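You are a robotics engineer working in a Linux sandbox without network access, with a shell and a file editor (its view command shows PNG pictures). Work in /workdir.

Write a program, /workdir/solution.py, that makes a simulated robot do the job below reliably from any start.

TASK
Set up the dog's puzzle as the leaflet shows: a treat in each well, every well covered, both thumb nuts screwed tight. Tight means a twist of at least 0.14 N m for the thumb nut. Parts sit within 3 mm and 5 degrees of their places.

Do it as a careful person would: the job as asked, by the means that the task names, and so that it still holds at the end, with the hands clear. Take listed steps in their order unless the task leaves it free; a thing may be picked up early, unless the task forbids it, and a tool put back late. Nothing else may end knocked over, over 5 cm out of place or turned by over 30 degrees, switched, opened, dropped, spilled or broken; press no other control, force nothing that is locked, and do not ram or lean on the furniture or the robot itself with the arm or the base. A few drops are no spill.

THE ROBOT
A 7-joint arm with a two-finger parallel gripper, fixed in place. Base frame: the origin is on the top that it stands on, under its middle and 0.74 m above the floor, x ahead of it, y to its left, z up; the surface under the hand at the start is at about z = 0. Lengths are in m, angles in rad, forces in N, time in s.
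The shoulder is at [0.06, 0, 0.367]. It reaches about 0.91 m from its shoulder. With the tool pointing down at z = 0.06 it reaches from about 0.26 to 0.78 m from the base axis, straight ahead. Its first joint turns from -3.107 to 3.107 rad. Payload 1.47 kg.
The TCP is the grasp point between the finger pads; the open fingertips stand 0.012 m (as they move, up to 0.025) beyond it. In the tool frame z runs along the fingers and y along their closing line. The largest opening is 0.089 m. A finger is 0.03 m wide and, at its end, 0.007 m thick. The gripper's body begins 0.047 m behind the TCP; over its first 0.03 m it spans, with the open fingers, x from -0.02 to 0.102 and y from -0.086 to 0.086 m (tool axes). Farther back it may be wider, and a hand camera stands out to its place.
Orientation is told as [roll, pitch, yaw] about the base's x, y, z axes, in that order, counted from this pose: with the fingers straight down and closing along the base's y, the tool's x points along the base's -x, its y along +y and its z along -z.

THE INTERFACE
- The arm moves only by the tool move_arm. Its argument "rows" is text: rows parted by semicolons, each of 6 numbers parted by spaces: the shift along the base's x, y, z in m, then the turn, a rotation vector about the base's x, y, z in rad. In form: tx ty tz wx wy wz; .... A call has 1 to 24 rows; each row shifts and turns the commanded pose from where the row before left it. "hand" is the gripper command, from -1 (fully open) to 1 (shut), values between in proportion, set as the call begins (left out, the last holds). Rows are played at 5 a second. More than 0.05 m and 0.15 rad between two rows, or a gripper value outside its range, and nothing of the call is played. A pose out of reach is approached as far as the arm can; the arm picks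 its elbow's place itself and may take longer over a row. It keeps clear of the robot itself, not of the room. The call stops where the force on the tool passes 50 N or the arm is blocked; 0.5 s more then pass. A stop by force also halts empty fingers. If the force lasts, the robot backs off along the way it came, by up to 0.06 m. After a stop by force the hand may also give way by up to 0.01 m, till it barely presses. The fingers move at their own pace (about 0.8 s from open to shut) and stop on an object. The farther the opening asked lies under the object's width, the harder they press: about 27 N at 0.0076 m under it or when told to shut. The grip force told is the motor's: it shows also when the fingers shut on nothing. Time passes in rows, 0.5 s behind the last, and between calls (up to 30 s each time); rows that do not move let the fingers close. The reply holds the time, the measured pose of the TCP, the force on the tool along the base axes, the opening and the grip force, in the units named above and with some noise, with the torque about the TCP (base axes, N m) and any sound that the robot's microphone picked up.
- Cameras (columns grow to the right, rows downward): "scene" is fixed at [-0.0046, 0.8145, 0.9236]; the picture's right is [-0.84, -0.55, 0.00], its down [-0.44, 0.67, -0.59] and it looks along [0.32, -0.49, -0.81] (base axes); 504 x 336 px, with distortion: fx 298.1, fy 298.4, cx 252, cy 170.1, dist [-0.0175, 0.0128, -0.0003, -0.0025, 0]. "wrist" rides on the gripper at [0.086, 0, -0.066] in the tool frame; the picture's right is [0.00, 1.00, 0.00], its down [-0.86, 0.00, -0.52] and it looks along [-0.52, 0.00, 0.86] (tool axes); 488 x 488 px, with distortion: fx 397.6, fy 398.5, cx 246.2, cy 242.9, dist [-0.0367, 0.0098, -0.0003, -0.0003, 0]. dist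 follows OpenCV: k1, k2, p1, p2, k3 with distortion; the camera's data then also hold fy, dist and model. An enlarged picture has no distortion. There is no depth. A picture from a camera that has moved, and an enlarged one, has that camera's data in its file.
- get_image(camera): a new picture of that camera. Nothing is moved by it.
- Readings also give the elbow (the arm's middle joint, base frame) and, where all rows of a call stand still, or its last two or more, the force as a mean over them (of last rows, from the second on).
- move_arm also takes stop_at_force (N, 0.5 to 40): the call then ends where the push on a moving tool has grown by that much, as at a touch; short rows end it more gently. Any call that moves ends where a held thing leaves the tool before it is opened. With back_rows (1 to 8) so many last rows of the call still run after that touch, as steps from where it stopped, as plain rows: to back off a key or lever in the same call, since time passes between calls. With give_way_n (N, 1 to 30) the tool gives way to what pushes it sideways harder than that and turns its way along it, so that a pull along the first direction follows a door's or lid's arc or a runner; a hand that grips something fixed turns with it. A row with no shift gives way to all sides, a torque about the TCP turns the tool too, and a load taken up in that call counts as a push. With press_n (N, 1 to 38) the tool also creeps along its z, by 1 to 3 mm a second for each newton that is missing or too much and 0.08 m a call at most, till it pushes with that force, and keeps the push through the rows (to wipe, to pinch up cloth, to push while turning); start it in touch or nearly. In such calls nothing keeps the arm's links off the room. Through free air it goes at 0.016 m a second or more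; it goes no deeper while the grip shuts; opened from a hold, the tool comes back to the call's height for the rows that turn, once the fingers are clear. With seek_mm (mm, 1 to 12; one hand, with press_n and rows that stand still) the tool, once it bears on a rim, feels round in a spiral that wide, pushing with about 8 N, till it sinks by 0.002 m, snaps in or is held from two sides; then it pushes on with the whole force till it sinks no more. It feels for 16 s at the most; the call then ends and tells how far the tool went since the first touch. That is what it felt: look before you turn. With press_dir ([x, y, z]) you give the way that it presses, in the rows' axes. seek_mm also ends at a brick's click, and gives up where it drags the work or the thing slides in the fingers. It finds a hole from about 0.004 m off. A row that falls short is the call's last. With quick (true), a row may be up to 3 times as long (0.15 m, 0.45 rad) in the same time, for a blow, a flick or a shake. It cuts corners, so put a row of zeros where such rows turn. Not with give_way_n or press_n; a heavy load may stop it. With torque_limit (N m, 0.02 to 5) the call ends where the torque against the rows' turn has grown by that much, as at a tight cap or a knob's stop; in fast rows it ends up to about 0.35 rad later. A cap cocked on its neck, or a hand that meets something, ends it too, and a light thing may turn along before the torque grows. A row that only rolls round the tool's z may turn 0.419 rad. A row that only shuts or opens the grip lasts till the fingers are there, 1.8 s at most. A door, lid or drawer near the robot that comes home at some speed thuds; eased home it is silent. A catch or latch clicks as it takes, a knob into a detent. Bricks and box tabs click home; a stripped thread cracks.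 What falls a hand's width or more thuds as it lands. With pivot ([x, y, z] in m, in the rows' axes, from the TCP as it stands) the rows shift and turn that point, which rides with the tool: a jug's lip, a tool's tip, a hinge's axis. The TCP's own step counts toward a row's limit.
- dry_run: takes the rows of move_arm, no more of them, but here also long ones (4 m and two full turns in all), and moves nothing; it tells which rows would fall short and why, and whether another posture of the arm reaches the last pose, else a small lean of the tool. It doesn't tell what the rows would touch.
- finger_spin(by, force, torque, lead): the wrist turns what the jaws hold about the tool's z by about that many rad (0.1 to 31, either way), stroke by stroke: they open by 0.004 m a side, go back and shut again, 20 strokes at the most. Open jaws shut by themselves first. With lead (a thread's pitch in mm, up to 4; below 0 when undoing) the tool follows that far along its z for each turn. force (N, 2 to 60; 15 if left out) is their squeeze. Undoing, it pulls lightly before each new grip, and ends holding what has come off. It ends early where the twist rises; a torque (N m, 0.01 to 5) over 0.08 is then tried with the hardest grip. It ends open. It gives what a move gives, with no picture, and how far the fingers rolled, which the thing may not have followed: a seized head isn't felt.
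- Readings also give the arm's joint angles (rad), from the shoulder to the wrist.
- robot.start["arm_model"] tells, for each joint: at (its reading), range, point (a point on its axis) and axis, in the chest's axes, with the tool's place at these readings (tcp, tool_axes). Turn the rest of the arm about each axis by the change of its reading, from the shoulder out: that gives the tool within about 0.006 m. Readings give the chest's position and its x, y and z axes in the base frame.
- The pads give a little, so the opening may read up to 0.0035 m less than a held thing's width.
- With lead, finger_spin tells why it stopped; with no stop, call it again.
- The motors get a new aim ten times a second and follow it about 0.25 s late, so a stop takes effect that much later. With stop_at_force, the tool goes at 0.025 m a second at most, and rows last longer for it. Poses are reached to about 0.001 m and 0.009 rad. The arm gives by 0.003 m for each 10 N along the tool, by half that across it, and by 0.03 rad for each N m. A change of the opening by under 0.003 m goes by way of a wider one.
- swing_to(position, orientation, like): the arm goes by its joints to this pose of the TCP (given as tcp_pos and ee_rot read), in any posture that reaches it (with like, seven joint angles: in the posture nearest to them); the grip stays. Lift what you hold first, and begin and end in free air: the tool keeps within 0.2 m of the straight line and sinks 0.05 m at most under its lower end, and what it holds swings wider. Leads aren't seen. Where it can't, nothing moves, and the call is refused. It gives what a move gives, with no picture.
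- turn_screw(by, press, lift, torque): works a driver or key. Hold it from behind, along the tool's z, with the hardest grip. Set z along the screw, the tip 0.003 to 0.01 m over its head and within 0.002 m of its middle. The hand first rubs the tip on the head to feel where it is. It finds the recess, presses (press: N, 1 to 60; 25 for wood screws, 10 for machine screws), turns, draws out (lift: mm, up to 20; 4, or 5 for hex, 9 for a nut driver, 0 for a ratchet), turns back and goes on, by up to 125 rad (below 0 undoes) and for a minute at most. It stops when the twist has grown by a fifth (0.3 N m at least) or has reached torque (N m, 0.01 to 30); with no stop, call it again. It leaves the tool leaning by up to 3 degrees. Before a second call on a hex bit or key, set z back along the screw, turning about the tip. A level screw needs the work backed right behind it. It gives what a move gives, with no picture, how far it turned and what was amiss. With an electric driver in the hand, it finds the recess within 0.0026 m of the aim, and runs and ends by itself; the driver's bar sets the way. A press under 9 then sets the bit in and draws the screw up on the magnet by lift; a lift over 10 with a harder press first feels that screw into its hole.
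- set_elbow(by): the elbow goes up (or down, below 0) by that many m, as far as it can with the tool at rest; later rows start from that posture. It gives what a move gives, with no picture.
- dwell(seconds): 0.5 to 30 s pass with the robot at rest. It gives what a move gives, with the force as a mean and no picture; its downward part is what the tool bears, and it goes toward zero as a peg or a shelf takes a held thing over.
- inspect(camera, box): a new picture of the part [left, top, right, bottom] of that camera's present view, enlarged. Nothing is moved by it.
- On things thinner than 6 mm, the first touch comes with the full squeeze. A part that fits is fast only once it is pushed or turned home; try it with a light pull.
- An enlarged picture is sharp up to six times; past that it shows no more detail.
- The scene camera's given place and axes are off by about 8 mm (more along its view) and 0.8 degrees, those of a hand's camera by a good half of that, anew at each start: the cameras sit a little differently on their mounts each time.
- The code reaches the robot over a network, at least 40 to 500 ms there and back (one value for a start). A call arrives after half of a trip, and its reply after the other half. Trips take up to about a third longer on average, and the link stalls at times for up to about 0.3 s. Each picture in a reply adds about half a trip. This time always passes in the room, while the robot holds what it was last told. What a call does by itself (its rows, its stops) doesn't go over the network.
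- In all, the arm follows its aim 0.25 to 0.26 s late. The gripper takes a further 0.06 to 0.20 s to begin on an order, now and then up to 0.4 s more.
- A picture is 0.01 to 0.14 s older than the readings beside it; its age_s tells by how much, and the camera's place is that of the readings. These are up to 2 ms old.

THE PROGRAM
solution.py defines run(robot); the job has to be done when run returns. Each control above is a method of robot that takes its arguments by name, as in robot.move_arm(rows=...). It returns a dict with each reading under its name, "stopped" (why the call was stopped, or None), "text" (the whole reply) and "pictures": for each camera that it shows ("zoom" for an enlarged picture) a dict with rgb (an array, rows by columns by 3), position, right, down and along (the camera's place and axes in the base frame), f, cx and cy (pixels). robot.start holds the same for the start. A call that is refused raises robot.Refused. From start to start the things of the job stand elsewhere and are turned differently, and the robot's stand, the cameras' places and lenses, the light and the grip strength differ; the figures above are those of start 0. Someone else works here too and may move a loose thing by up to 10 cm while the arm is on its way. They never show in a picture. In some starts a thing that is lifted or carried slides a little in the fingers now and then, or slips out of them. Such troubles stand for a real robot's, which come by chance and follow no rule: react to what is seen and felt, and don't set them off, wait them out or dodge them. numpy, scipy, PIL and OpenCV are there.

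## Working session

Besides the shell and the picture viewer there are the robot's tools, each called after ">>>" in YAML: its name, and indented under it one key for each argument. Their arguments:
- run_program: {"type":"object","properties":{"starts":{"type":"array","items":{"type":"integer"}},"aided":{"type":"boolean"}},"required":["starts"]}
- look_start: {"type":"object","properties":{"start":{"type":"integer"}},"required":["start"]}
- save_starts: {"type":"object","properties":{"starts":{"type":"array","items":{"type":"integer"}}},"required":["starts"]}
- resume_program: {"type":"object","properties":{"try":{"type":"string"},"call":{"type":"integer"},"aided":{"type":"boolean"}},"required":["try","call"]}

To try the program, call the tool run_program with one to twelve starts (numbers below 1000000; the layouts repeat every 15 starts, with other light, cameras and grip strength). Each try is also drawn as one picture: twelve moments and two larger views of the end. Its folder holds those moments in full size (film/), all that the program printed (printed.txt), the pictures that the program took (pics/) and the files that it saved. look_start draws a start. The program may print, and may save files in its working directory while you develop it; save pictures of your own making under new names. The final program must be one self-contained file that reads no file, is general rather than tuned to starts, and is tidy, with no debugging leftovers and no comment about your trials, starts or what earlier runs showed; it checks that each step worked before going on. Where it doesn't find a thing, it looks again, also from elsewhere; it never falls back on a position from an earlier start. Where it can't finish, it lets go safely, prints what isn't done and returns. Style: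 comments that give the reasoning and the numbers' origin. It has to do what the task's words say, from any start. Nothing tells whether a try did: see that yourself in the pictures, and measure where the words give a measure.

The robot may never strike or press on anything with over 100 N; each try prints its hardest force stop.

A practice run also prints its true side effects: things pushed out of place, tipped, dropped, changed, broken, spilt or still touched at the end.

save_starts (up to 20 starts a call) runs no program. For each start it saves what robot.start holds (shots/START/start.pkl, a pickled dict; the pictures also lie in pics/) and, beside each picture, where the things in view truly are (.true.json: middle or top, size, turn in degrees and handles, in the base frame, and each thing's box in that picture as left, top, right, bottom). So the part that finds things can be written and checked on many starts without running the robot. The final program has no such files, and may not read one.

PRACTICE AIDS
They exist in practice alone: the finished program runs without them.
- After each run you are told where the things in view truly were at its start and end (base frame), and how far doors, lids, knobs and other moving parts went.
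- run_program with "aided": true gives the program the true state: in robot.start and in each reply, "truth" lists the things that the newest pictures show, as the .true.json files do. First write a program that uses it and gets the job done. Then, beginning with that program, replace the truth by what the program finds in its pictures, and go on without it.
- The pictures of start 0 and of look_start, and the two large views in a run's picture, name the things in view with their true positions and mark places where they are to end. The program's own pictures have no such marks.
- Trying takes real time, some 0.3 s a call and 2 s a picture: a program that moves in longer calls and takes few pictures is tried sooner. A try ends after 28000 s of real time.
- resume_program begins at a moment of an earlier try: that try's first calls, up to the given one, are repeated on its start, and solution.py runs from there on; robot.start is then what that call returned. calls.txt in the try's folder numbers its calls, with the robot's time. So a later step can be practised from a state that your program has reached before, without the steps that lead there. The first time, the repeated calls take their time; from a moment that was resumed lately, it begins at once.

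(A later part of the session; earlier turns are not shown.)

>>> run_program:
  starts: [7001,7002,7003,7004,7005,7006,7007,7008]
  aided: false

```text
start 7001: the program ran to its end; ended at 1098 s after 487 calls; force stops 0; side effects: none; picture: runs/069_start7001/film.png
truly, at the start (base frame, m): puzzle board middle [0.436, 0.342, 0.025], turned 92.0 degrees; bone treat middle [0.093, 0.458, 0.008], turned 26.0 degrees; bone treat middle [0.127, 0.229, 0.012], turned 171.0 degrees; bone treat middle [0.27, 0.131, 0.008], turned 146.0 degrees; bone treat middle [0.274, 0.324, 0.008], turned -179.0 degrees; bone treat middle [0.284, 0.396, 0.008], turned 147.0 degrees; puzzle slider middle [0.595, 0.085, 0.014], turned 71.0 degrees; swing cover middle [0.738, 0.161, 0.015], turned -154.0 degrees; puzzle slider middle [0.624, 0.302, 0.014], turned 98.0 degrees; swing cover middle [0.729, 0.452, 0.015], turned -163.0 degrees; bone block middle [0.582, 0.43, 0.016], turned 75.0 degrees; thumb nut middle [-0.06, 0.365, 0.008], turned 126.0 degrees; thumb nut middle [0.155, 0.439, 0.008], turned 105.0 degrees; dog puzzle leaflet middle [0.377, 0.605, 0.133], turned -2.0 degrees; treat tray middle [0.104, 0.251, 0.005], turned 12.0 degrees
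truly, at the end (base frame, m): puzzle board middle [0.435, 0.341, 0.025], turned 92.0 degrees; puzzle slider middle [0.476, 0.411, 0.046], turned 92.0 degrees; swing cover middle [0.39, 0.405, 0.047], turned -88.0 degrees; puzzle slider middle [0.481, 0.275, 0.046], turned 92.0 degrees; swing cover middle [0.396, 0.275, 0.047], turned 92.0 degrees; bone block middle [0.478, 0.343, 0.048], turned 92.0 degrees; thumb nut middle [0.389, 0.445, 0.049], turned 157.0 degrees; thumb nut middle [0.397, 0.235, 0.049], turned 132.0 degrees; dog puzzle leaflet middle [0.377, 0.605, 0.133], turned -2.0 degrees; treat tray middle [0.104, 0.251, 0.005], turned 12.0 degrees
Setback: stopped in row 14: the held thing left the tool; the commanded pose is now the measured one.
The puzzle is set up.

start 7002: the program ran to its end; ended at 1200 s after 535 calls; force stops 0; side effects: none; picture: runs/069_start7002/film.png
truly, at the start (base frame, m): puzzle board middle [0.443, -0.145, 0.025], turned 41.0 degrees; bone treat middle [0.294, 0.033, 0.012], turned 116.0 degrees; bone treat middle [0.368, 0.084, 0.008], turned 170.0 degrees; bone treat middle [0.176, -0.159, 0.008], turned 180.0 degrees; bone treat middle [0.291, -0.303, 0.008], turned 143.0 degrees; bone treat middle [0.179, 0.119, 0.008], turned -46.0 degrees; puzzle slider middle [0.496, -0.389, 0.014], turned 51.0 degrees; swing cover middle [0.572, -0.53, 0.015], turned -87.0 degrees; puzzle slider middle [0.605, -0.352, 0.014], turned 15.0 degrees; swing cover middle [0.755, -0.322, 0.015], turned 15.0 degrees; bone block middle [0.641, -0.189, 0.016], turned -165.0 degrees; thumb nut middle [0.419, 0.032, 0.008], turned -15.0 degrees; thumb nut middle [0.362, 0.162, 0.008], turned -52.0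 degrees; dog puzzle leaflet middle [0.617, 0.056, 0.133], turned -45.0 degrees; treat tray middle [0.251, -0.032, 0.005], turned -45.0 degrees
truly, at the end (base frame, m): puzzle board middle [0.44, -0.144, 0.025], turned 42.0 degrees; puzzle slider middle [0.419, -0.221, 0.046], turned 42.0 degrees; swing cover middle [0.364, -0.157, 0.047], turned 41.0 degrees; puzzle slider middle [0.52, -0.13, 0.046], turned 41.0 degrees; swing cover middle [0.46, -0.07, 0.047], turned -138.0 degrees; bone block middle [0.469, -0.176, 0.048], turned -138.0 degrees; thumb nut middle [0.334, -0.183, 0.049], turned 33.0 degrees; thumb nut middle [0.491, -0.043, 0.049], turned 58.0 degrees; treat tray middle [0.251, -0.032, 0.005], turned -45.0 degrees; dog puzzle leaflet middle [0.617, 0.056, 0.133], turned -45.0 degrees
Setback: the part has slipped out of the fingers.
The puzzle is set up.

start 7003: the program ran to its end; ended at 1157 s after 530 calls; force stops 0; side effects: none; picture: runs/069_start7003/film.png
truly, at the start (base frame, m): puzzle board middle [0.35, 0.25, 0.025], turned 0.0 degrees; bone treat middle [0.398, 0.079, 0.008], turned 42.0 degrees; bone treat middle [0.27, 0.04, 0.008], turned 172.0 degrees; bone treat middle [0.052, 0.308, 0.012], turned 43.0 degrees; bone treat middle [0.323, 0.375, 0.008], turned -141.0 degrees; bone treat middle [0.156, 0.391, 0.008], turned -131.0 degrees; puzzle slider middle [0.539, 0.074, 0.014], turned 148.0 degrees; swing cover middle [0.706, 0.206, 0.015], turned -46.0 degrees; puzzle slider middle [0.556, 0.221, 0.014], turned 21.0 degrees; swing cover middle [0.789, 0.381, 0.015], turned 23.0 degrees; bone block middle [0.591, 0.35, 0.016], turned 48.0 degrees; thumb nut middle [0.235, 0.387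, 0.008], turned -44.0 degrees; thumb nut middle [0.034, 0.467, 0.008], turned 43.0 degrees; dog puzzle leaflet middle [0.299, 0.55, 0.133], turned 4.0 degrees
truly, at the end (base frame, m): puzzle board middle [0.35, 0.248, 0.025], turned 0.0 degrees; puzzle slider middle [0.417, 0.206, 0.046], turned 180.0 degrees; swing cover middle [0.285, 0.29, 0.047], turned -1.0 degrees; puzzle slider middle [0.283, 0.206, 0.046], turned 0.0 degrees; swing cover middle [0.415, 0.29, 0.047], turned 180.0 degrees; bone block middle [0.35, 0.205, 0.048], turned 0.0 degrees; thumb nut middle [0.245, 0.291, 0.049], turned 57.0 degrees; thumb nut middle [0.455, 0.29, 0.049], turned 94.0 degrees; treat tray middle [0.075, 0.28, 0.005], turned -13.0 degrees; dog puzzle leaflet middle [0.299, 0.55, 0.133], turned 4.0 degrees
Setback: the part has slipped out of the fingers.
The puzzle is set up.

start 7004: the program ran to its end; ended at 1092 s after 452 calls; force stops 0; side effects: none; picture: runs/069_start7004/film.png
truly, at the start (base frame, m): puzzle board middle [0.297, -0.307, 0.025], turned -90.0 degrees; bone treat middle [0.448, -0.279, 0.008], turned 137.0 degrees; bone treat middle [0.276, -0.015, 0.012], turned -72.0 degrees; bone treat middle [0.457, -0.118, 0.008], turned -56.0 degrees; bone treat middle [0.372, -0.086, 0.012], turned -154.0 degrees; bone treat middle [0.35, 0.081, 0.008], turned -36.0 degrees; puzzle slider middle [0.298, -0.689, 0.014], turned -149.0 degrees; swing cover middle [0.079, -0.586, 0.015], turned 18.0 degrees; puzzle slider middle [0.228, -0.529, 0.014], turned 6.0 degrees; swing cover middle [0.466, -0.563, 0.015], turned 46.0 degrees; bone block middle [0.446, -0.404, 0.016], turned 11.0 degrees; thumb nut middle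 [0.281, 0.129, 0.008], turned -93.0 degrees; thumb nut middle [0.468, 0.108, 0.008], turned 168.0 degrees; dog puzzle leaflet middle [0.615, -0.224, 0.133], turned -92.0 degrees
truly, at the end (base frame, m): puzzle board middle [0.296, -0.308, 0.025], turned -90.0 degrees; puzzle slider middle [0.253, -0.376, 0.046], turned -90.0 degrees; swing cover middle [0.338, -0.373, 0.047], turned 89.0 degrees; puzzle slider middle [0.253, -0.24, 0.046], turned 90.0 degrees; swing cover middle [0.338, -0.243, 0.047], turned -90.0 degrees; bone block middle [0.252, -0.308, 0.048], turned -90.0 degrees; thumb nut middle [0.338, -0.413, 0.049], turned -104.0 degrees; thumb nut middle [0.338, -0.203, 0.049], turned -155.0 degrees; treat tray middle [0.289, -0.065, 0.005], turned -84.0 degrees; dog puzzle leaflet middle [0.615, -0.224, 0.133], turned -92.0 degrees
The puzzle is set up.

start 7005: the program ran to its end; ended at 1225 s after 549 calls; force stops 0; side effects: none; picture: runs/069_start7005/film.png
truly, at the start (base frame, m): puzzle board middle [0.3, 0.297, 0.025], turned -89.0 degrees; bone treat middle [0.223, 0.683, 0.008], turned 106.0 degrees; bone treat middle [0.155, 0.23, 0.008], turned 106.0 degrees; bone treat middle [0.222, 0.552, 0.012], turned 90.0 degrees; bone treat middle [0.157, 0.383, 0.008], turned -61.0 degrees; bone treat middle [0.144, 0.493, 0.008], turned 103.0 degrees; puzzle slider middle [0.449, -0.118, 0.014], turned 28.0 degrees; swing cover middle [0.179, -0.131, 0.015], turned 22.0 degrees; puzzle slider middle [0.212, 0.048, 0.014], turned 122.0 degrees; bone block middle [0.463, 0.222, 0.016], turned -95.0 degrees; thumb nut middle [0.418, 0.679, 0.008], turned -134.0 degrees; thumb nut middle [0.476, 0.461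, 0.008], turned -92.0 degrees; treat tray middle [0.313, 0.533, 0.005], turned -90.0 degrees
truly, at the end (base frame, m): puzzle board middle [0.3, 0.297, 0.025], turned -89.0 degrees; puzzle slider middle [0.258, 0.228, 0.046], turned 91.0 degrees; swing cover middle [0.342, 0.362, 0.047], turned -89.0 degrees; puzzle slider middle [0.257, 0.364, 0.046], turned 91.0 degrees; swing cover middle [0.343, 0.233, 0.047], turned 91.0 degrees; bone block middle [0.258, 0.297, 0.048], turned -89.0 degrees; thumb nut middle [0.344, 0.193, 0.049], turned -49.0 degrees; thumb nut middle [0.341, 0.403, 0.049], turned -16.0 degrees; treat tray middle [0.312, 0.533, 0.005], turned -90.0 degrees; dog puzzle leaflet middle [0.621, 0.376, 0.133], turned -90.0 degrees
Setback: the arm fell short.
Setback: the thumb nut has been moved.
Setback: the thumb nut is off the axis that the hand turns about.
The puzzle is set up.

start 7006: the program ran to its end; ended at 1045 s after 466 calls; force stops 0; side effects: none; picture: runs/069_start7006/film.png
truly, at the start (base frame, m): puzzle board middle [0.333, -0.163, 0.025], turned 141.0 degrees; bone treat middle [0.38, 0.111, 0.008], turned 154.0 degrees; bone treat middle [0.239, 0.201, 0.012], turned 124.0 degrees; bone treat middle [0.185, 0.284, 0.008], turned 175.0 degrees; bone treat middle [0.537, 0.022, 0.008], turned 175.0 degrees; bone treat middle [0.474, -0.019, 0.008], turned 96.0 degrees; puzzle slider middle [0.645, -0.361, 0.014], turned -60.0 degrees; swing cover middle [0.598, -0.504, 0.015], turned -161.0 degrees; puzzle slider middle [0.547, -0.261, 0.014], turned 32.0 degrees; swing cover middle [0.639, -0.186, 0.015], turned 148.0 degrees; bone block middle [0.774, -0.293, 0.016], turned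 70.0 degrees; thumb nut middle [0.465, 0.068, 0.008], turned -168.0 degrees; thumb nut middle [0.352, 0.249, 0.008], turned 124.0 degrees
truly, at the end (base frame, m): puzzle board middle [0.333, -0.163, 0.025], turned 141.0 degrees; puzzle slider middle [0.307, -0.087, 0.046], turned -39.0 degrees; swing cover middle [0.257, -0.154, 0.047], turned -39.0 degrees; puzzle slider middle [0.414, -0.173, 0.046], turned -39.0 degrees; swing cover middle [0.358, -0.237, 0.047], turned 141.0 degrees; bone block middle [0.361, -0.13, 0.048], turned -39.0 degrees; thumb nut middle [0.389, -0.262, 0.049], turned -135.0 degrees; thumb nut middle [0.225, -0.13, 0.049], turned 144.0 degrees; treat tray middle [0.222, 0.12, 0.005], turned -43.0 degrees
The puzzle is set up.

start 7007: the program ran to its end; ended at 1136 s after 531 calls; force stops 0; side effects: none; picture: runs/069_start7007/film.png
truly, at the start (base frame, m): puzzle board middle [0.389, -0.035, 0.025], turned -45.0 degrees; bone treat middle [0.234, 0.386, 0.008], turned 41.0 degrees; bone treat middle [0.365, 0.203, 0.008], turned -178.0 degrees; bone treat middle [0.184, -0.169, 0.008], turned -88.0 degrees; bone treat middle [0.401, 0.134, 0.008], turned 49.0 degrees; bone treat middle [0.542, 0.029, 0.008], turned 81.0 degrees; puzzle slider middle [0.39, -0.241, 0.014], turned -52.0 degrees; swing cover middle [0.809, -0.273, 0.015], turned -169.0 degrees; puzzle slider middle [0.514, -0.208, 0.014], turned -105.0 degrees; swing cover middle [0.792, -0.108, 0.015], turned -169.0 degrees; bone block middle [0.632, -0.075, 0.016], turned 20.0 degrees; thumb nut middle [0.087, 0.294, 0.008], turned -135.0 degrees; thumb nut middle [0.356, 0.272, 0.008], turned -46.0 degrees; dog puzzle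 leaflet middle [0.617, 0.197, 0.133], turned -45.0 degrees
truly, at the end (base frame, m): puzzle board middle [0.388, -0.035, 0.025], turned -45.0 degrees; puzzle slider middle [0.31, -0.018, 0.046], turned -45.0 degrees; swing cover middle [0.464, -0.051, 0.047], turned 134.0 degrees; puzzle slider middle [0.407, -0.114, 0.046], turned -45.0 degrees; swing cover middle [0.372, 0.039, 0.047], turned -46.0 degrees; bone block middle [0.359, -0.066, 0.048], turned -46.0 degrees; thumb nut middle [0.492, -0.08, 0.049], turned -122.0 degrees; thumb nut middle [0.344, 0.069, 0.049], turned -13.0 degrees; treat tray middle [0.216, 0.145, 0.005], turned -45.0 degrees; dog puzzle leaflet middle [0.617, 0.197, 0.133], turned -45.0 degrees
Setback: stopped in row 17: the held thing left the tool; the commanded pose is now the measured one.
The puzzle is set up.

start 7008: the program ran to its end; ended at 1135 s after 467 calls; force stops 0; side effects: none; picture: runs/069_start7008/film.png
truly, at the start (base frame, m): puzzle board middle [0.443, -0.147, 0.025], turned -46.0 degrees; bone treat middle [0.381, 0.237, 0.008], turned 162.0 degrees; bone treat middle [0.228, 0.047, 0.012], turned -50.0 degrees; bone treat middle [0.197, -0.139, 0.008], turned 139.0 degrees; bone treat middle [0.334, 0.055, 0.012], turned 23.0 degrees; bone treat middle [0.279, -0.191, 0.008], turned -173.0 degrees; puzzle slider middle [0.32, -0.313, 0.014], turned 86.0 degrees; swing cover middle [0.577, -0.409, 0.015], turned -115.0 degrees; puzzle slider middle [0.726, -0.17, 0.014], turned 17.0 degrees; swing cover middle [0.707, -0.298, 0.015], turned 155.0 degrees; bone block middle [0.492, 0.018, 0.016], turned -65.0 degrees; thumb nut middle [0.444, 0.114, 0.008], turned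 124.0 degrees; thumb nut middle [0.193, 0.212, 0.008], turned -171.0 degrees; dog puzzle leaflet middle [0.618, 0.123, 0.133], turned -45.0 degrees; treat tray middle [0.251, 0.039, 0.005], turned -45.0 degrees
truly, at the end (base frame, m): puzzle board middle [0.442, -0.148, 0.025], turned -46.0 degrees; puzzle slider middle [0.365, -0.128, 0.046], turned 134.0 degrees; swing cover middle [0.517, -0.166, 0.047], turned 134.0 degrees; puzzle slider middle [0.457, -0.226, 0.046], turned -46.0 degrees; swing cover middle [0.427, -0.072, 0.047], turned -47.0 degrees; bone block middle [0.411, -0.177, 0.048], turned -46.0 degrees; thumb nut middle [0.4, -0.043, 0.049], turned -39.0 degrees; thumb nut middle [0.545, -0.195, 0.049], turned -153.0 degrees; treat tray middle [0.251, 0.039, 0.005], turned -45.0 degrees; dog puzzle leaflet middle [0.618, 0.123, 0.133], turned -45.0 degrees
The puzzle is set up.
```

>>> run_program:
  starts: [7009,7010,7011,7012,7013,7014,7015]
  aided: false

```text
start 7009: the program ran to its end; ended at 1121 s after 505 calls; force stops 0; side effects: none; picture: runs/070_start7009/film.png
truly, at the start (base frame, m): puzzle board middle [0.431, 0.123, 0.025], turned -40.0 degrees; bone treat middle [0.593, 0.009, 0.008], turned 46.0 degrees; bone treat middle [0.337, -0.043, 0.008], turned 67.0 degrees; bone treat middle [0.61, 0.263, 0.012], turned 137.0 degrees; bone treat middle [0.642, 0.052, 0.008], turned -106.0 degrees; bone treat middle [0.385, -0.12, 0.008], turned -108.0 degrees; puzzle slider middle [0.175, 0.108, 0.014], turned -7.0 degrees; swing cover middle [0.142, -0.15, 0.015], turned -146.0 degrees; puzzle slider middle [0.247, 0.002, 0.014], turned 79.0 degrees; swing cover middle [0.181, -0.281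, 0.015], turned 108.0 degrees; bone block middle [0.29, -0.164, 0.016], turned -114.0 degrees; thumb nut middle [0.737, 0.355, 0.008], turned -124.0 degrees; thumb nut middle [0.783, 0.322, 0.008], turned -61.0 degrees; dog puzzle leaflet middle [0.681, -0.112, 0.133], turned -135.0 degrees
truly, at the end (base frame, m): puzzle board middle [0.43, 0.122, 0.025], turned -40.0 degrees; puzzle slider middle [0.454, 0.045, 0.046], turned -40.0 degrees; swing cover middle [0.407, 0.196, 0.047], turned -40.0 degrees; puzzle slider middle [0.351, 0.133, 0.046], turned 139.0 degrees; swing cover middle [0.506, 0.112, 0.047], turned 140.0 degrees; bone block middle [0.402, 0.088, 0.048], turned -40.0 degrees; thumb nut middle [0.377, 0.222, 0.049], turned -1.0 degrees; thumb nut middle [0.537, 0.086, 0.049], turned 16.0 degrees; treat tray middle [0.589, 0.283, 0.005], turned -139.0 degrees; dog puzzle leaflet middle [0.681, -0.112, 0.133], turned -135.0 degrees
The puzzle is set up.

start 7010: the program ran to its end; ended at 1170 s after 519 calls; force stops 0; side effects: none; picture: runs/070_start7010/film.png
truly, at the start (base frame, m): puzzle board middle [0.224, -0.267, 0.025], turned -167.0 degrees; bone treat middle [0.159, -0.059, 0.008], turned -33.0 degrees; bone treat middle [0.295, 0.092, 0.008], turned 9.0 degrees; bone treat middle [0.314, -0.001, 0.012], turned -95.0 degrees; bone treat middle [0.479, -0.131, 0.008], turned -11.0 degrees; puzzle slider middle [0.246, -0.504, 0.014], turned -60.0 degrees; swing cover middle [0.182, -0.774, 0.015], turned 140.0 degrees; puzzle slider middle [0.442, -0.229, 0.014], turned 26.0 degrees; swing cover middle [0.498, -0.631, 0.015], turned 30.0 degrees; bone block middle [0.385, -0.457, 0.016],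 turned -50.0 degrees; thumb nut middle [0.494, 0.05, 0.008], turned -98.0 degrees; thumb nut middle [0.489, 0.172, 0.008], turned 136.0 degrees
truly, at the end (base frame, m): puzzle board middle [0.223, -0.267, 0.025], turned -167.0 degrees; puzzle slider middle [0.281, -0.209, 0.046], turned 13.0 degrees; swing cover middle [0.17, -0.321, 0.047], turned 14.0 degrees; puzzle slider middle [0.149, -0.24, 0.046], turned 13.0 degrees; swing cover middle [0.296, -0.293, 0.047], turned -166.0 degrees; bone block middle [0.214, -0.225, 0.048], turned 13.0 degrees; thumb nut middle [0.335, -0.283, 0.049], turned -64.0 degrees; thumb nut middle [0.131, -0.332, 0.049], turned 97.0 degrees; treat tray middle [0.305, -0.05, 0.005], turned -90.0 degrees; dog puzzle leaflet middle [0.624, -0.25, 0.133], turned -90.0 degrees
Setback: the arm fell short.
Setback: the swing cover has turned in the fingers.
The puzzle is set up.

start 7011: the program ran to its end; ended at 1230 s after 484 calls; force stops 0; side effects: none; picture: runs/070_start7011/film.png
truly, at the start (base frame, m): puzzle board middle [0.539, -0.247, 0.025], turned -54.0 degrees; bone treat middle [0.364, 0.078, 0.012], turned -178.0 degrees; bone treat middle [0.493, 0.15, 0.008], turned 156.0 degrees; bone treat middle [0.214, 0.21, 0.008], turned 151.0 degrees; bone treat middle [0.418, 0.34, 0.008], turned 130.0 degrees; bone treat middle [0.443, 0.201, 0.008], turned -2.0 degrees; puzzle slider middle [0.751, -0.332, 0.014], turned 30.0 degrees; swing cover middle [0.647, -0.489, 0.015], turned -17.0 degrees; puzzle slider middle [0.516, 0.059, 0.014], turned 93.0 degrees; swing cover middle [0.63, -0.009, 0.015], turned -66.0 degrees; bone block middle [0.443, -0.003, 0.016], turned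 38.0 degrees; thumb nut middle [0.2, -0.118, 0.008], turned 1.0 degrees; thumb nut middle [0.294, -0.168, 0.008], turned 62.0 degrees; treat tray middle [0.336, 0.1, 0.005], turned -47.0 degrees; dog puzzle leaflet middle [0.652, 0.217, 0.133], turned -46.0 degrees
truly, at the end (base frame, m): puzzle board middle [0.539, -0.247, 0.025], turned -54.0 degrees; puzzle slider middle [0.465, -0.218, 0.046], turned -54.0 degrees; swing cover middle [0.611, -0.276, 0.047], turned 126.0 degrees; puzzle slider middle [0.545, -0.327, 0.046], turned 126.0 degrees; swing cover middle [0.534, -0.171, 0.047], turned -54.0 degrees; bone block middle [0.505, -0.273, 0.048], turned -54.0 degrees; thumb nut middle [0.635, -0.307, 0.049], turned 84.0 degrees; thumb nut middle [0.511, -0.138, 0.049], turned 179.0 degrees; treat tray middle [0.336, 0.1, 0.005], turned -47.0 degrees; dog puzzle leaflet middle [0.652, 0.217, 0.133], turned -46.0 degrees
The puzzle is set up.

start 7012: the program ran to its end; ended at 1054 s after 438 calls; force stops 0; side effects: none; picture: runs/070_start7012/film.png
truly, at the start (base frame, m): puzzle board middle [0.453, -0.117, 0.025], turned -45.0 degrees; bone treat middle [0.207, 0.28, 0.008], turned 136.0 degrees; bone treat middle [0.265, 0.074, 0.012], turned -62.0 degrees; bone treat middle [0.501, 0.021, 0.008], turned 94.0 degrees; bone treat middle [0.311, -0.026, 0.008], turned 50.0 degrees; bone treat middle [0.587, -0.023, 0.008], turned -141.0 degrees; puzzle slider middle [0.32, -0.203, 0.014], turned -150.0 degrees; swing cover middle [0.571, -0.452, 0.015], turned -101.0 degrees; puzzle slider middle [0.382, -0.362, 0.014], turned 91.0 degrees; swing cover middle [0.708, -0.296, 0.015], turned -145.0 degrees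; bone block middle [0.672, -0.106, 0.016], turned 0.0 degrees; thumb nut middle [0.171, 0.12, 0.008], turned -58.0 degrees; thumb nut middle [0.381, 0.237, 0.008], turned -66.0 degrees; dog puzzle leaflet middle [0.66, 0.155, 0.133], turned -46.0 degrees; treat tray middle [0.286, 0.074, 0.005], turned -45.0 degrees
truly, at the end (base frame, m): puzzle board middle [0.451, -0.117, 0.025], turned -45.0 degrees; puzzle slider middle [0.373, -0.098, 0.046], turned -46.0 degrees; swing cover middle [0.527, -0.134, 0.047], turned 133.0 degrees; puzzle slider middle [0.467, -0.196, 0.046], turned 134.0 degrees; swing cover middle [0.435, -0.042, 0.047], turned -45.0 degrees; bone block middle [0.42, -0.147, 0.048], turned -46.0 degrees; thumb nut middle [0.554, -0.162, 0.049], turned -7.0 degrees; thumb nut middle [0.407, -0.013, 0.049], turned -31.0 degrees; treat tray middle [0.286, 0.074, 0.005], turned -45.0 degrees; dog puzzle leaflet middle [0.66, 0.155, 0.133], turned -46.0 degrees
The puzzle is set up.

start 7013: the program ran to its end; ended at 1078 s after 473 calls; force stops 0; side effects: none; picture: runs/070_start7013/film.png
truly, at the start (base frame, m): puzzle board middle [0.325, -0.278, 0.025], turned -91.0 degrees; bone treat middle [0.304, -0.065, 0.012], turned -159.0 degrees; bone treat middle [0.103, -0.228, 0.008], turned 119.0 degrees; bone treat middle [0.466, 0.096, 0.008], turned -117.0 degrees; bone treat middle [0.452, -0.168, 0.008], turned -78.0 degrees; puzzle slider middle [0.473, -0.327, 0.014], turned 63.0 degrees; swing cover middle [0.063, -0.491, 0.015], turned -2.0 degrees; puzzle slider middle [0.231, -0.592, 0.014], turned 176.0 degrees; swing cover middle [0.426, -0.639, 0.015], turned -18.0 degrees; bone block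 middle [0.574, -0.532, 0.016], turned 5.0 degrees; thumb nut middle [0.459, -0.005, 0.008], turned 162.0 degrees; thumb nut middle [0.288, 0.088, 0.008], turned -5.0 degrees; treat tray middle [0.305, -0.05, 0.005], turned -90.0 degrees; dog puzzle leaflet middle [0.624, -0.25, 0.133], turned -90.0 degrees
truly, at the end (base frame, m): puzzle board middle [0.324, -0.278, 0.025], turned -91.0 degrees; puzzle slider middle [0.282, -0.209, 0.046], turned 89.0 degrees; swing cover middle [0.367, -0.213, 0.047], turned -90.0 degrees; puzzle slider middle [0.281, -0.345, 0.046], turned -90.0 degrees; swing cover middle [0.365, -0.342, 0.047], turned 90.0 degrees; bone block middle [0.282, -0.278, 0.048], turned -91.0 degrees; thumb nut middle [0.367, -0.173, 0.049], turned -146.0 degrees; thumb nut middle [0.365, -0.383, 0.049], turned 14.0 degrees; treat tray middle [0.305, -0.05, 0.005], turned -90.0 degrees; dog puzzle leaflet middle [0.624, -0.25, 0.133], turned -90.0 degrees
Setback: the fingers missed the slider.
The puzzle is set up.

start 7014: the program ran to its end; ended at 1322 s after 575 calls; force stops 0; side effects: none; picture: runs/070_start7014/film.png
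truly, at the start (base frame, m): puzzle board middle [0.304, -0.39, 0.025], turned -92.0 degrees; bone treat middle [0.155, -0.215, 0.008], turned 45.0 degrees; bone treat middle [0.48, -0.085, 0.008], turned 101.0 degrees; bone treat middle [0.445, -0.442, 0.008], turned -47.0 degrees; bone treat middle [0.281, -0.118, 0.012], turned 113.0 degrees; bone treat middle [0.481, -0.354, 0.008], turned 43.0 degrees; puzzle slider middle [0.455, -0.523, 0.014], turned 26.0 degrees; swing cover middle [0.45, -0.691, 0.015], turned -64.0 degrees; puzzle slider middle [0.124, -0.313, 0.014], turned -114.0 degrees; swing cover middle [0.325, -0.646, 0.015], turned -62.0 degrees; bone block middle [0.146, -0.74, 0.016], turned -56.0 degrees; thumb nut middle [0.31, -0.001, 0.008], turned -79.0 degrees; thumb nut middle [0.461, 0.055, 0.008], turned 104.0 degrees; treat tray middle [0.305, -0.14, 0.005], turned -95.0 degrees; dog puzzle leaflet middle [0.624, -0.308, 0.133], turned -90.0 degrees
truly, at the end (base frame, m): puzzle board middle [0.303, -0.39, 0.025], turned -92.0 degrees; puzzle slider middle [0.258, -0.456, 0.046], turned 88.0 degrees; swing cover middle [0.342, -0.456, 0.047], turned 89.0 degrees; puzzle slider middle [0.263, -0.321, 0.046], turned -92.0 degrees; swing cover middle [0.348, -0.327, 0.047], turned -92.0 degrees; bone block middle [0.261, -0.389, 0.048], turned -92.0 degrees; thumb nut middle [0.349, -0.286, 0.049], turned -35.0 degrees; thumb nut middle [0.341, -0.496, 0.049], turned 117.0 degrees; treat tray middle [0.305, -0.14, 0.005], turned -95.0 degrees; dog puzzle leaflet middle [0.624, -0.308, 0.133], turned -90.0 degrees
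Setback: the board was not found.
Setback: stopped in row 1: the held thing left the tool; the commanded pose is now the measured one.
The puzzle is set up.

start 7015: the program ran to its end; ended at 1266 s after 477 calls; force stops 0; side effects: none; picture: runs/070_start7015/film.png
truly, at the start (base frame, m): puzzle board middle [0.328, 0.301, 0.025], turned -7.0 degrees; bone treat middle [0.188, 0.123, 0.008], turned -164.0 degrees; bone treat middle [0.268, 0.44, 0.008], turned 22.0 degrees; bone treat middle [0.195, 0.485, 0.008], turned -83.0 degrees; bone treat middle [-0.007, 0.294, 0.012], turned 71.0 degrees; bone treat middle [0.016, 0.377, 0.012], turned -124.0 degrees; puzzle slider middle [0.524, 0.122, 0.014], turned 84.0 degrees; swing cover middle [0.721, 0.181, 0.015], turned 48.0 degrees; puzzle slider middle [0.388, 0.106, 0.014], turned 39.0 degrees; swing cover middle [0.709, 0.394, 0.015], turned 18.0 degrees; bone block middle [0.584, 0.368, 0.016], turned -55.0 degrees; thumb nut middle [-0.02, 0.516, 0.008], turned 61.0 degrees; thumb nut middle [0.065, 0.477, 0.008], turned 43.0 degrees; treat tray middle [0.05, 0.305, 0.005], turned 0.0 degrees; dog puzzle leaflet middle [0.25, 0.624, 0.133], turned 0.0 degrees
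truly, at the end (base frame, m): puzzle board middle [0.328, 0.3, 0.025], turned -8.0 degrees; puzzle slider middle [0.39, 0.249, 0.046], turned 173.0 degrees; swing cover middle [0.398, 0.333, 0.047], turned 172.0 degrees; puzzle slider middle [0.256, 0.267, 0.046], turned -8.0 degrees; swing cover middle [0.269, 0.35, 0.047], turned -8.0 degrees; bone block middle [0.323, 0.257, 0.048], turned -8.0 degrees; thumb nut middle [0.438, 0.328, 0.049], turned 85.0 degrees; thumb nut middle [0.229, 0.356, 0.049], turned 68.0 degrees; treat tray middle [0.049, 0.305, 0.005], turned 0.0 degrees; dog puzzle leaflet middle [0.25, 0.624, 0.133], turned 0.0 degrees
The puzzle is set up.
```

```bash
cd /workdir && md5sum solution.py my/final_069.py && cat dev/t_end.py && cat dev/wells.py
```

```text
04acbd9217193266068c9e5bf182ada5  solution.py
04acbd9217193266068c9e5bf182ada5  my/final_069.py
# offsets of the true end positions from the leaflet's places; reads "start: x y yaw ; ..." lines
import sys, re, numpy as np
for line in open(sys.argv[1]):
    name, rest = line.split(':', 1)
    items = [i.split() for i in rest.split(';')]
    bx, by, byaw = map(float, items[0][1:4]); a = np.radians(byaw)
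    R = np.array([[np.cos(a), -np.sin(a)], [np.sin(a), np.cos(a)]])
    want = {'s': [(-.068, -.043), (.068, -.043)], 'b': [(0, -.043)], 'c': [(-.065, .042), (.065, .042)], 'n': [(-.105, .042), (.105, .042)]}
    out = []
    for k, x, y, yaw in items[1:]:
        p = R.T @ (float(x) - bx, float(y) - by)
        d = min(np.linalg.norm(p - w) for w in want[k])
        t = 0 if k == 'n' else abs((float(yaw) - byaw + 90) % 180 - 90)
        out.append((d * 1000, t))
    out = np.array(out)
    print(name, len(out), 'parts; worst %.1f mm, %.0f deg' % tuple(out.max(0)), np.round(out[:, 0], 1).tolist())
import sys,glob,cv2,json,numpy as np
rows=[];S=128
for d in sorted(glob.glob(f'runs/{sys.argv[1]}_*')):
    fs=sorted(glob.glob(d+'/pics/*_wrist.png')); groups=[];cur=[];over=None
    for f in fs:
        im=cv2.imread(f); h,s,v=cv2.split(cv2.cvtColor(im,cv2.COLOR_BGR2HSV)); z=json.load(open(f[:-3]+'json'))['position'][2]
        wood=((h>8)&(h<24)&(s>70)).mean(); blue=((h>98)&(h<120)&(s>120)).mean()
        if z>0.28 and wood>0.1: over=f
        if wood>0.25 and z<0.2: cur.append((f,blue))
        elif cur: groups.append(cur);cur=[]
    pick=[]
    for g in groups:
        if len(g)<3: continue
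        if g[0][1]>0.03 and g[1][1]>0.03: break
        pick.append(g[-1][0])
    print(d[-3:],len(pick),end='; ')
    ims=[cv2.resize(cv2.imread(f)[90:400,90:400],(S,S),interpolation=cv2.INTER_AREA) for f in pick[:5]]
    ims=[cv2.convertScaleAbs(i,alpha=1.5) for i in ims]
    while len(ims)<5: ims.append(np.zeros((S,S,3),np.uint8))
    ims.append(cv2.resize(cv2.imread(over),(S,S),interpolation=cv2.INTER_AREA))
    r=np.hstack(ims); cv2.putText(r,d[-3:],(3,14),0,0.5,(255,255,255),2); rows.append(r)
while len(rows)%2: rows.append(np.zeros_like(rows[0]))
cv2.imwrite('my/wells.png',np.vstack([np.hstack(rows[i:i+2]) for i in range(0,len(rows),2)]))
```

```bash
cd /workdir && cat > my/end_069.txt <<'EOF'
7001: B 0.435 0.341 92; s 0.476 0.411 92; c 0.39 0.405 -88; s 0.481 0.275 92; c 0.396 0.275 92; b 0.478 0.343 92; n 0.389 0.445 0; n 0.397 0.235 0
7002: B 0.44 -0.144 42; s 0.419 -0.221 42; c 0.364 -0.157 41; s 0.52 -0.13 41; c 0.46 -0.07 -138; b 0.469 -0.176 -138; n 0.334 -0.183 0; n 0.491 -0.043 0
7003: B 0.35 0.248 0; s 0.417 0.206 180; c 0.285 0.29 -1; s 0.283 0.206 0; c 0.415 0.29 180; b 0.35 0.205 0; n 0.245 0.291 0; n 0.455 0.29 0
7004: B 0.296 -0.308 -90; s 0.253 -0.376 -90; c 0.338 -0.373 89; s 0.253 -0.24 90; c 0.338 -0.243 -90; b 0.252 -0.308 -90; n 0.338 -0.413 0; n 0.338 -0.203 0
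7005: B 0.3 0.297 -89; s 0.258 0.228 91; c 0.342 0.362 -89; s 0.257 0.364 91; c 0.343 0.233 91; b 0.258 0.297 -89; n 0.344 0.193 0; n 0.341 0.403 0
7006: B 0.333 -0.163 141; s 0.307 -0.087 -39; c 0.257 -0.154 -39; s 0.414 -0.173 -39; c 0.358 -0.237 141; b 0.361 -0.13 -39; n 0.389 -0.262 0; n 0.225 -0.13 0
7007: B 0.388 -0.035 -45; s 0.31 -0.018 -45; c 0.464 -0.051 134; s 0.407 -0.114 -45; c 0.372 0.039 -46; b 0.359 -0.066 -46; n 0.492 -0.08 0; n 0.344 0.069 0
7008: B 0.442 -0.148 -46; s 0.365 -0.128 134; c 0.517 -0.166 134; s 0.457 -0.226 -46; c 0.427 -0.072 -47; b 0.411 -0.177 -46; n 0.4 -0.043 0; n 0.545 -0.195 0
7009: B 0.43 0.122 -40; s 0.454 0.045 -40; c 0.407 0.196 -40; s 0.351 0.133 139; c 0.506 0.112 140; b 0.402 0.088 -40; n 0.377 0.222 0; n 0.537 0.086 0
7010: B 0.223 -0.267 -167; s 0.281 -0.209 13; c 0.17 -0.321 14; s 0.149 -0.24 13; c 0.296 -0.293 -166; b 0.214 -0.225 13; n 0.335 -0.283 0; n 0.131 -0.332 0
7011: B 0.539 -0.247 -54; s 0.465 -0.218 -54; c 0.611 -0.276 126; s 0.545 -0.327 126; c 0.534 -0.171 -54; b 0.505 -0.273 -54; n 0.635 -0.307 0; n 0.511 -0.138 0
7012: B 0.451 -0.117 -45; s 0.373 -0.098 -46; c 0.527 -0.134 133; s 0.467 -0.196 134; c 0.435 -0.042 -45; b 0.42 -0.147 -46; n 0.554 -0.162 0; n 0.407 -0.013 0
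7013: B 0.324 -0.278 -91; s 0.282 -0.209 89; c 0.367 -0.213 -90; s 0.281 -0.345 -90; c 0.365 -0.342 90; b 0.282 -0.278 -91; n 0.367 -0.173 0; n 0.365 -0.383 0
7014: B 0.303 -0.39 -92; s 0.258 -0.456 88; c 0.342 -0.456 89; s 0.263 -0.321 -92; c 0.348 -0.327 -92; b 0.261 -0.389 -92; n 0.349 -0.286 0; n 0.341 -0.496 0
7015: B 0.328 0.3 -8; s 0.39 0.249 173; c 0.398 0.333 172; s 0.256 0.267 -8; c 0.269 0.35 -8; b 0.323 0.257 -8; n 0.438 0.328 0; n 0.229 0.356 0
EOF
python3 dev/t_end.py my/end_069.txt; python3 dev/wells.py 069 && cp my/wells.png my/wells_069.png; python3 dev/wells.py 070 && cp my/wells.png my/wells_070.png
```

```text
7001 7 parts; worst 0.9 mm, 0 deg [0.7, 0.9, 0.8, 0.8, 0.5, 0.6, 0.5]
7002 7 parts; worst 1.2 mm, 1 deg [0.9, 0.8, 0.8, 0.7, 0.2, 0.1, 1.2]
7003 7 parts; worst 1.4 mm, 1 deg [1.4, 0.0, 1.4, 0.0, 0.0, 1.0, 0.0]
7004 7 parts; worst 1.0 mm, 1 deg [0.0, 0.0, 0.0, 0.0, 1.0, 0.0, 0.0]
7005 7 parts; worst 1.4 mm, 0 deg [0.3, 1.4, 1.2, 0.3, 1.2, 0.3, 0.9]
7006 7 parts; worst 1.3 mm, 0 deg [0.3, 1.2, 1.3, 1.0, 1.0, 0.9, 0.4]
7007 7 parts; worst 1.7 mm, 1 deg [0.8, 0.4, 1.4, 1.7, 1.5, 0.5, 0.6]
7008 7 parts; worst 1.5 mm, 1 deg [1.5, 0.6, 1.5, 0.1, 0.9, 0.8, 0.7]
7009 7 parts; worst 1.1 mm, 1 deg [0.6, 0.2, 0.8, 0.9, 1.1, 0.6, 0.8]
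7010 7 parts; worst 2.0 mm, 1 deg [1.6, 1.8, 2.0, 0.4, 0.7, 1.3, 1.0]
7011 7 parts; worst 1.5 mm, 0 deg [1.1, 1.1, 0.9, 1.5, 1.1, 0.4, 0.7]
7012 7 parts; worst 1.8 mm, 2 deg [1.4, 0.8, 1.8, 0.7, 0.7, 1.0, 0.6]
7013 7 parts; worst 1.7 mm, 1 deg [0.3, 0.8, 1.2, 1.7, 1.2, 1.1, 1.1]
7014 7 parts; worst 1.1 mm, 1 deg [0.6, 0.8, 0.8, 0.9, 1.1, 0.6, 0.5]
7015 7 parts; worst 1.3 mm, 1 deg [1.2, 0.5, 1.3, 0.8, 1.1, 1.0, 0.9]
001 5; 002 5; 003 5; 004 5; 005 5; 006 5; 007 5; 008 5; 009 5; 010 5; 011 5; 012 5; 013 4; 014 5; 015 5; 
```

View /workdir/my/wells_069.png

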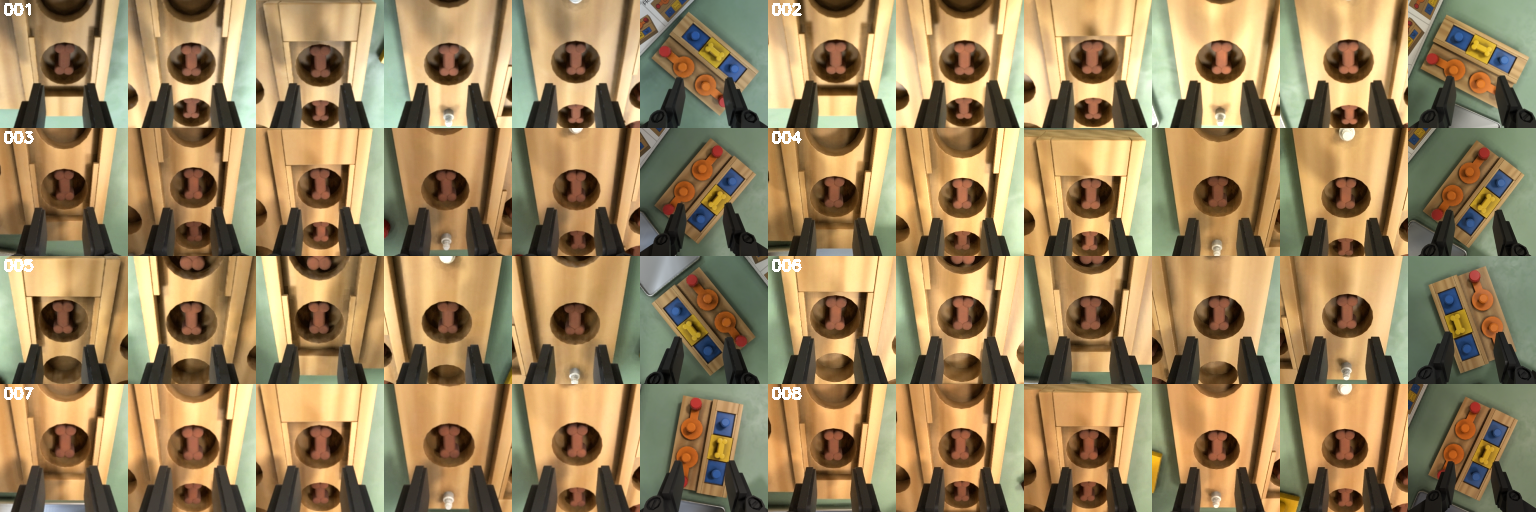

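View /workdir/my/wells_070.png

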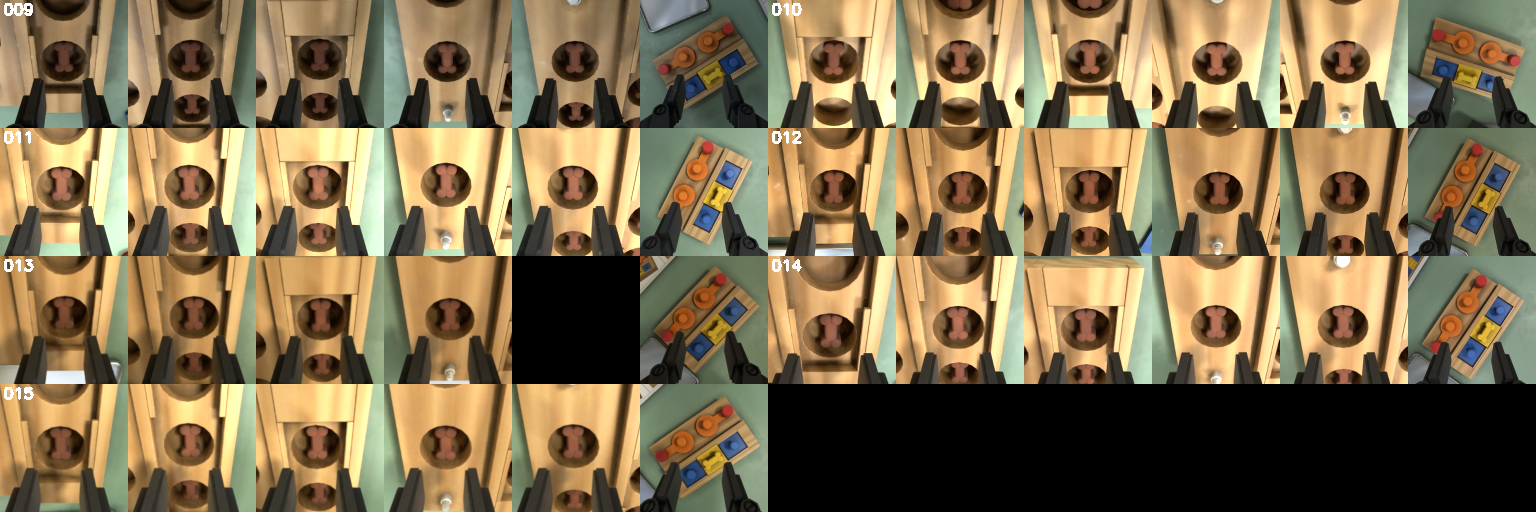

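```bash
cd /workdir && cat dev/sheet.py; ls runs/070_start7013; ls runs/070_start7013/pics | grep -c png; cat runs/070_start7013/printed.txt; echo; grep -n "finger_spin" runs/070_start7013/calls.txt; ls runs/070_start7013/pics | grep png | tr '\n' ' '; echo; for d in runs/069_* runs/070_*; do echo "== $d"; cat $d/printed.txt | cut -c1-220; done
```

```text
import sys,glob,cv2,numpy as np
d=sys.argv[1]; a,b=int(sys.argv[2]),int(sys.argv[3])
fs=[f for f in sorted(glob.glob(f'runs/{d}/pics/*_wrist.png')) if a<=int(f.split('/')[-1].split('_')[0])<=b]
ims=[]
S=int(sys.argv[4]) if len(sys.argv)>4 else 244
for f in fs:
    im=cv2.resize(cv2.imread(f),(S,S),interpolation=cv2.INTER_AREA); cv2.putText(im,f.split('/')[-1].split('_')[0],(3,16),0,0.55,(255,255,255),2); ims.append(im)
n=max(1,1500//S)
while len(ims)%n: ims.append(np.zeros_like(ims[0]))
cv2.imwrite('my/sheet.png',np.vstack([np.hstack(ims[i:i+n]) for i in range(0,len(ims),n)]))
calls.txt
film
film.png
pics
printed.txt
solution.py
85
Setback: the fingers missed the slider.
The puzzle is set up.

362:362 585.4 s finger_spin
365:365 601.8 s finger_spin
368:368 617.8 s finger_spin
371:371 634.1 s finger_spin
374:374 650.2 s finger_spin
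377:377 666.3 s finger_spin
380:380 682.4 s finger_spin
383:383 698.4 s finger_spin
386:386 714.5 s finger_spin
389:389 730.6 s finger_spin
392:392 746.6 s finger_spin
395:395 762.9 s finger_spin
398:398 779.0 s finger_spin
401:401 801.9 s finger_spin
427:427 853.1 s finger_spin
430:430 869.4 s finger_spin
433:433 885.4 s finger_spin
436:436 901.4 s finger_spin
439:439 917.8 s finger_spin
442:442 933.8 s finger_spin
445:445 949.9 s finger_spin
448:448 965.9 s finger_spin
451:451 981.9 s finger_spin
454:454 998.1 s finger_spin
457:457 1014.1 s finger_spin
460:460 1030.3 s finger_spin
463:463 1046.3 s finger_spin
466:466 1069.2 s finger_spin
000_scene.png 000_wrist.png 009_wrist.png 014_wrist.png 017_wrist.png 021_wrist.png 024_wrist.png 028_wrist.png 032_wrist.png 035_wrist.png 039_wrist.png 042_wrist.png 046_wrist.png 050_wrist.png 055_wrist.png 066_wrist.png 068_wrist.png 075_wrist.png 078_wrist.png 083_wrist.png 093_wrist.png 095_wrist.png 101_wrist.png 104_wrist.png 109_wrist.png 119_wrist.png 121_wrist.png 127_wrist.png 130_wrist.png 133_wrist.png 142_wrist.png 144_wrist.png 149_wrist.png 153_wrist.png 158_wrist.png 167_wrist.png 169_wrist.png 175_wrist.png 178_wrist.png 181_wrist.png 189_wrist.png 191_wrist.png 197_wrist.png 206_wrist.png 209_wrist.png 214_wrist.png 224_wrist.png 227_wrist.png 230_wrist.png 239_wrist.png 241_wrist.png 247_wrist.png 255_wrist.png 259_wrist.png 262_wrist.png 271_wrist.png 278_wrist.png 282_wrist.png 291_wrist.png 293_wrist.png 315_wrist.png 319_wrist.png 322_wrist.png 332_wrist.png 334_wrist.png 339_wrist.png 343_wrist.png 347_wrist.png 355_wrist.png 367_wrist.png 371_wrist.png 379_wrist.png 381_wrist.png 386_wrist.png 389_wrist.png 393_wrist.png 401_wrist.png 403_wrist.png 456_wrist.png 459_wrist.png 464_wrist.png 473_wrist.png 475_wrist.png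 526_wrist.png 529_wrist.png 
== runs/069_start7001
Setback: stopped in row 14: the held thing left the tool; the commanded pose is now the measured one.
The puzzle is set up.
== runs/069_start7002
Setback: the part has slipped out of the fingers.
The puzzle is set up.
== runs/069_start7003
Setback: the part has slipped out of the fingers.
The puzzle is set up.
== runs/069_start7004
The puzzle is set up.
== runs/069_start7005
Setback: the arm fell short.
Setback: the thumb nut has been moved.
Setback: the thumb nut is off the axis that the hand turns about.
The puzzle is set up.
== runs/069_start7006
The puzzle is set up.
== runs/069_start7007
Setback: stopped in row 17: the held thing left the tool; the commanded pose is now the measured one.
The puzzle is set up.
== runs/069_start7008
The puzzle is set up.
== runs/070_start7009
The puzzle is set up.
== runs/070_start7010
Setback: the arm fell short.
Setback: the swing cover has turned in the fingers.
The puzzle is set up.
== runs/070_start7011
The puzzle is set up.
== runs/070_start7012
The puzzle is set up.
== runs/070_start7013
Setback: the fingers missed the slider.
The puzzle is set up.
== runs/070_start7014
Setback: the board was not found.
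Setback: stopped in row 1: the held thing left the tool; the commanded pose is now the measured one.
The puzzle is set up.
== runs/070_start7015
The puzzle is set up.
```

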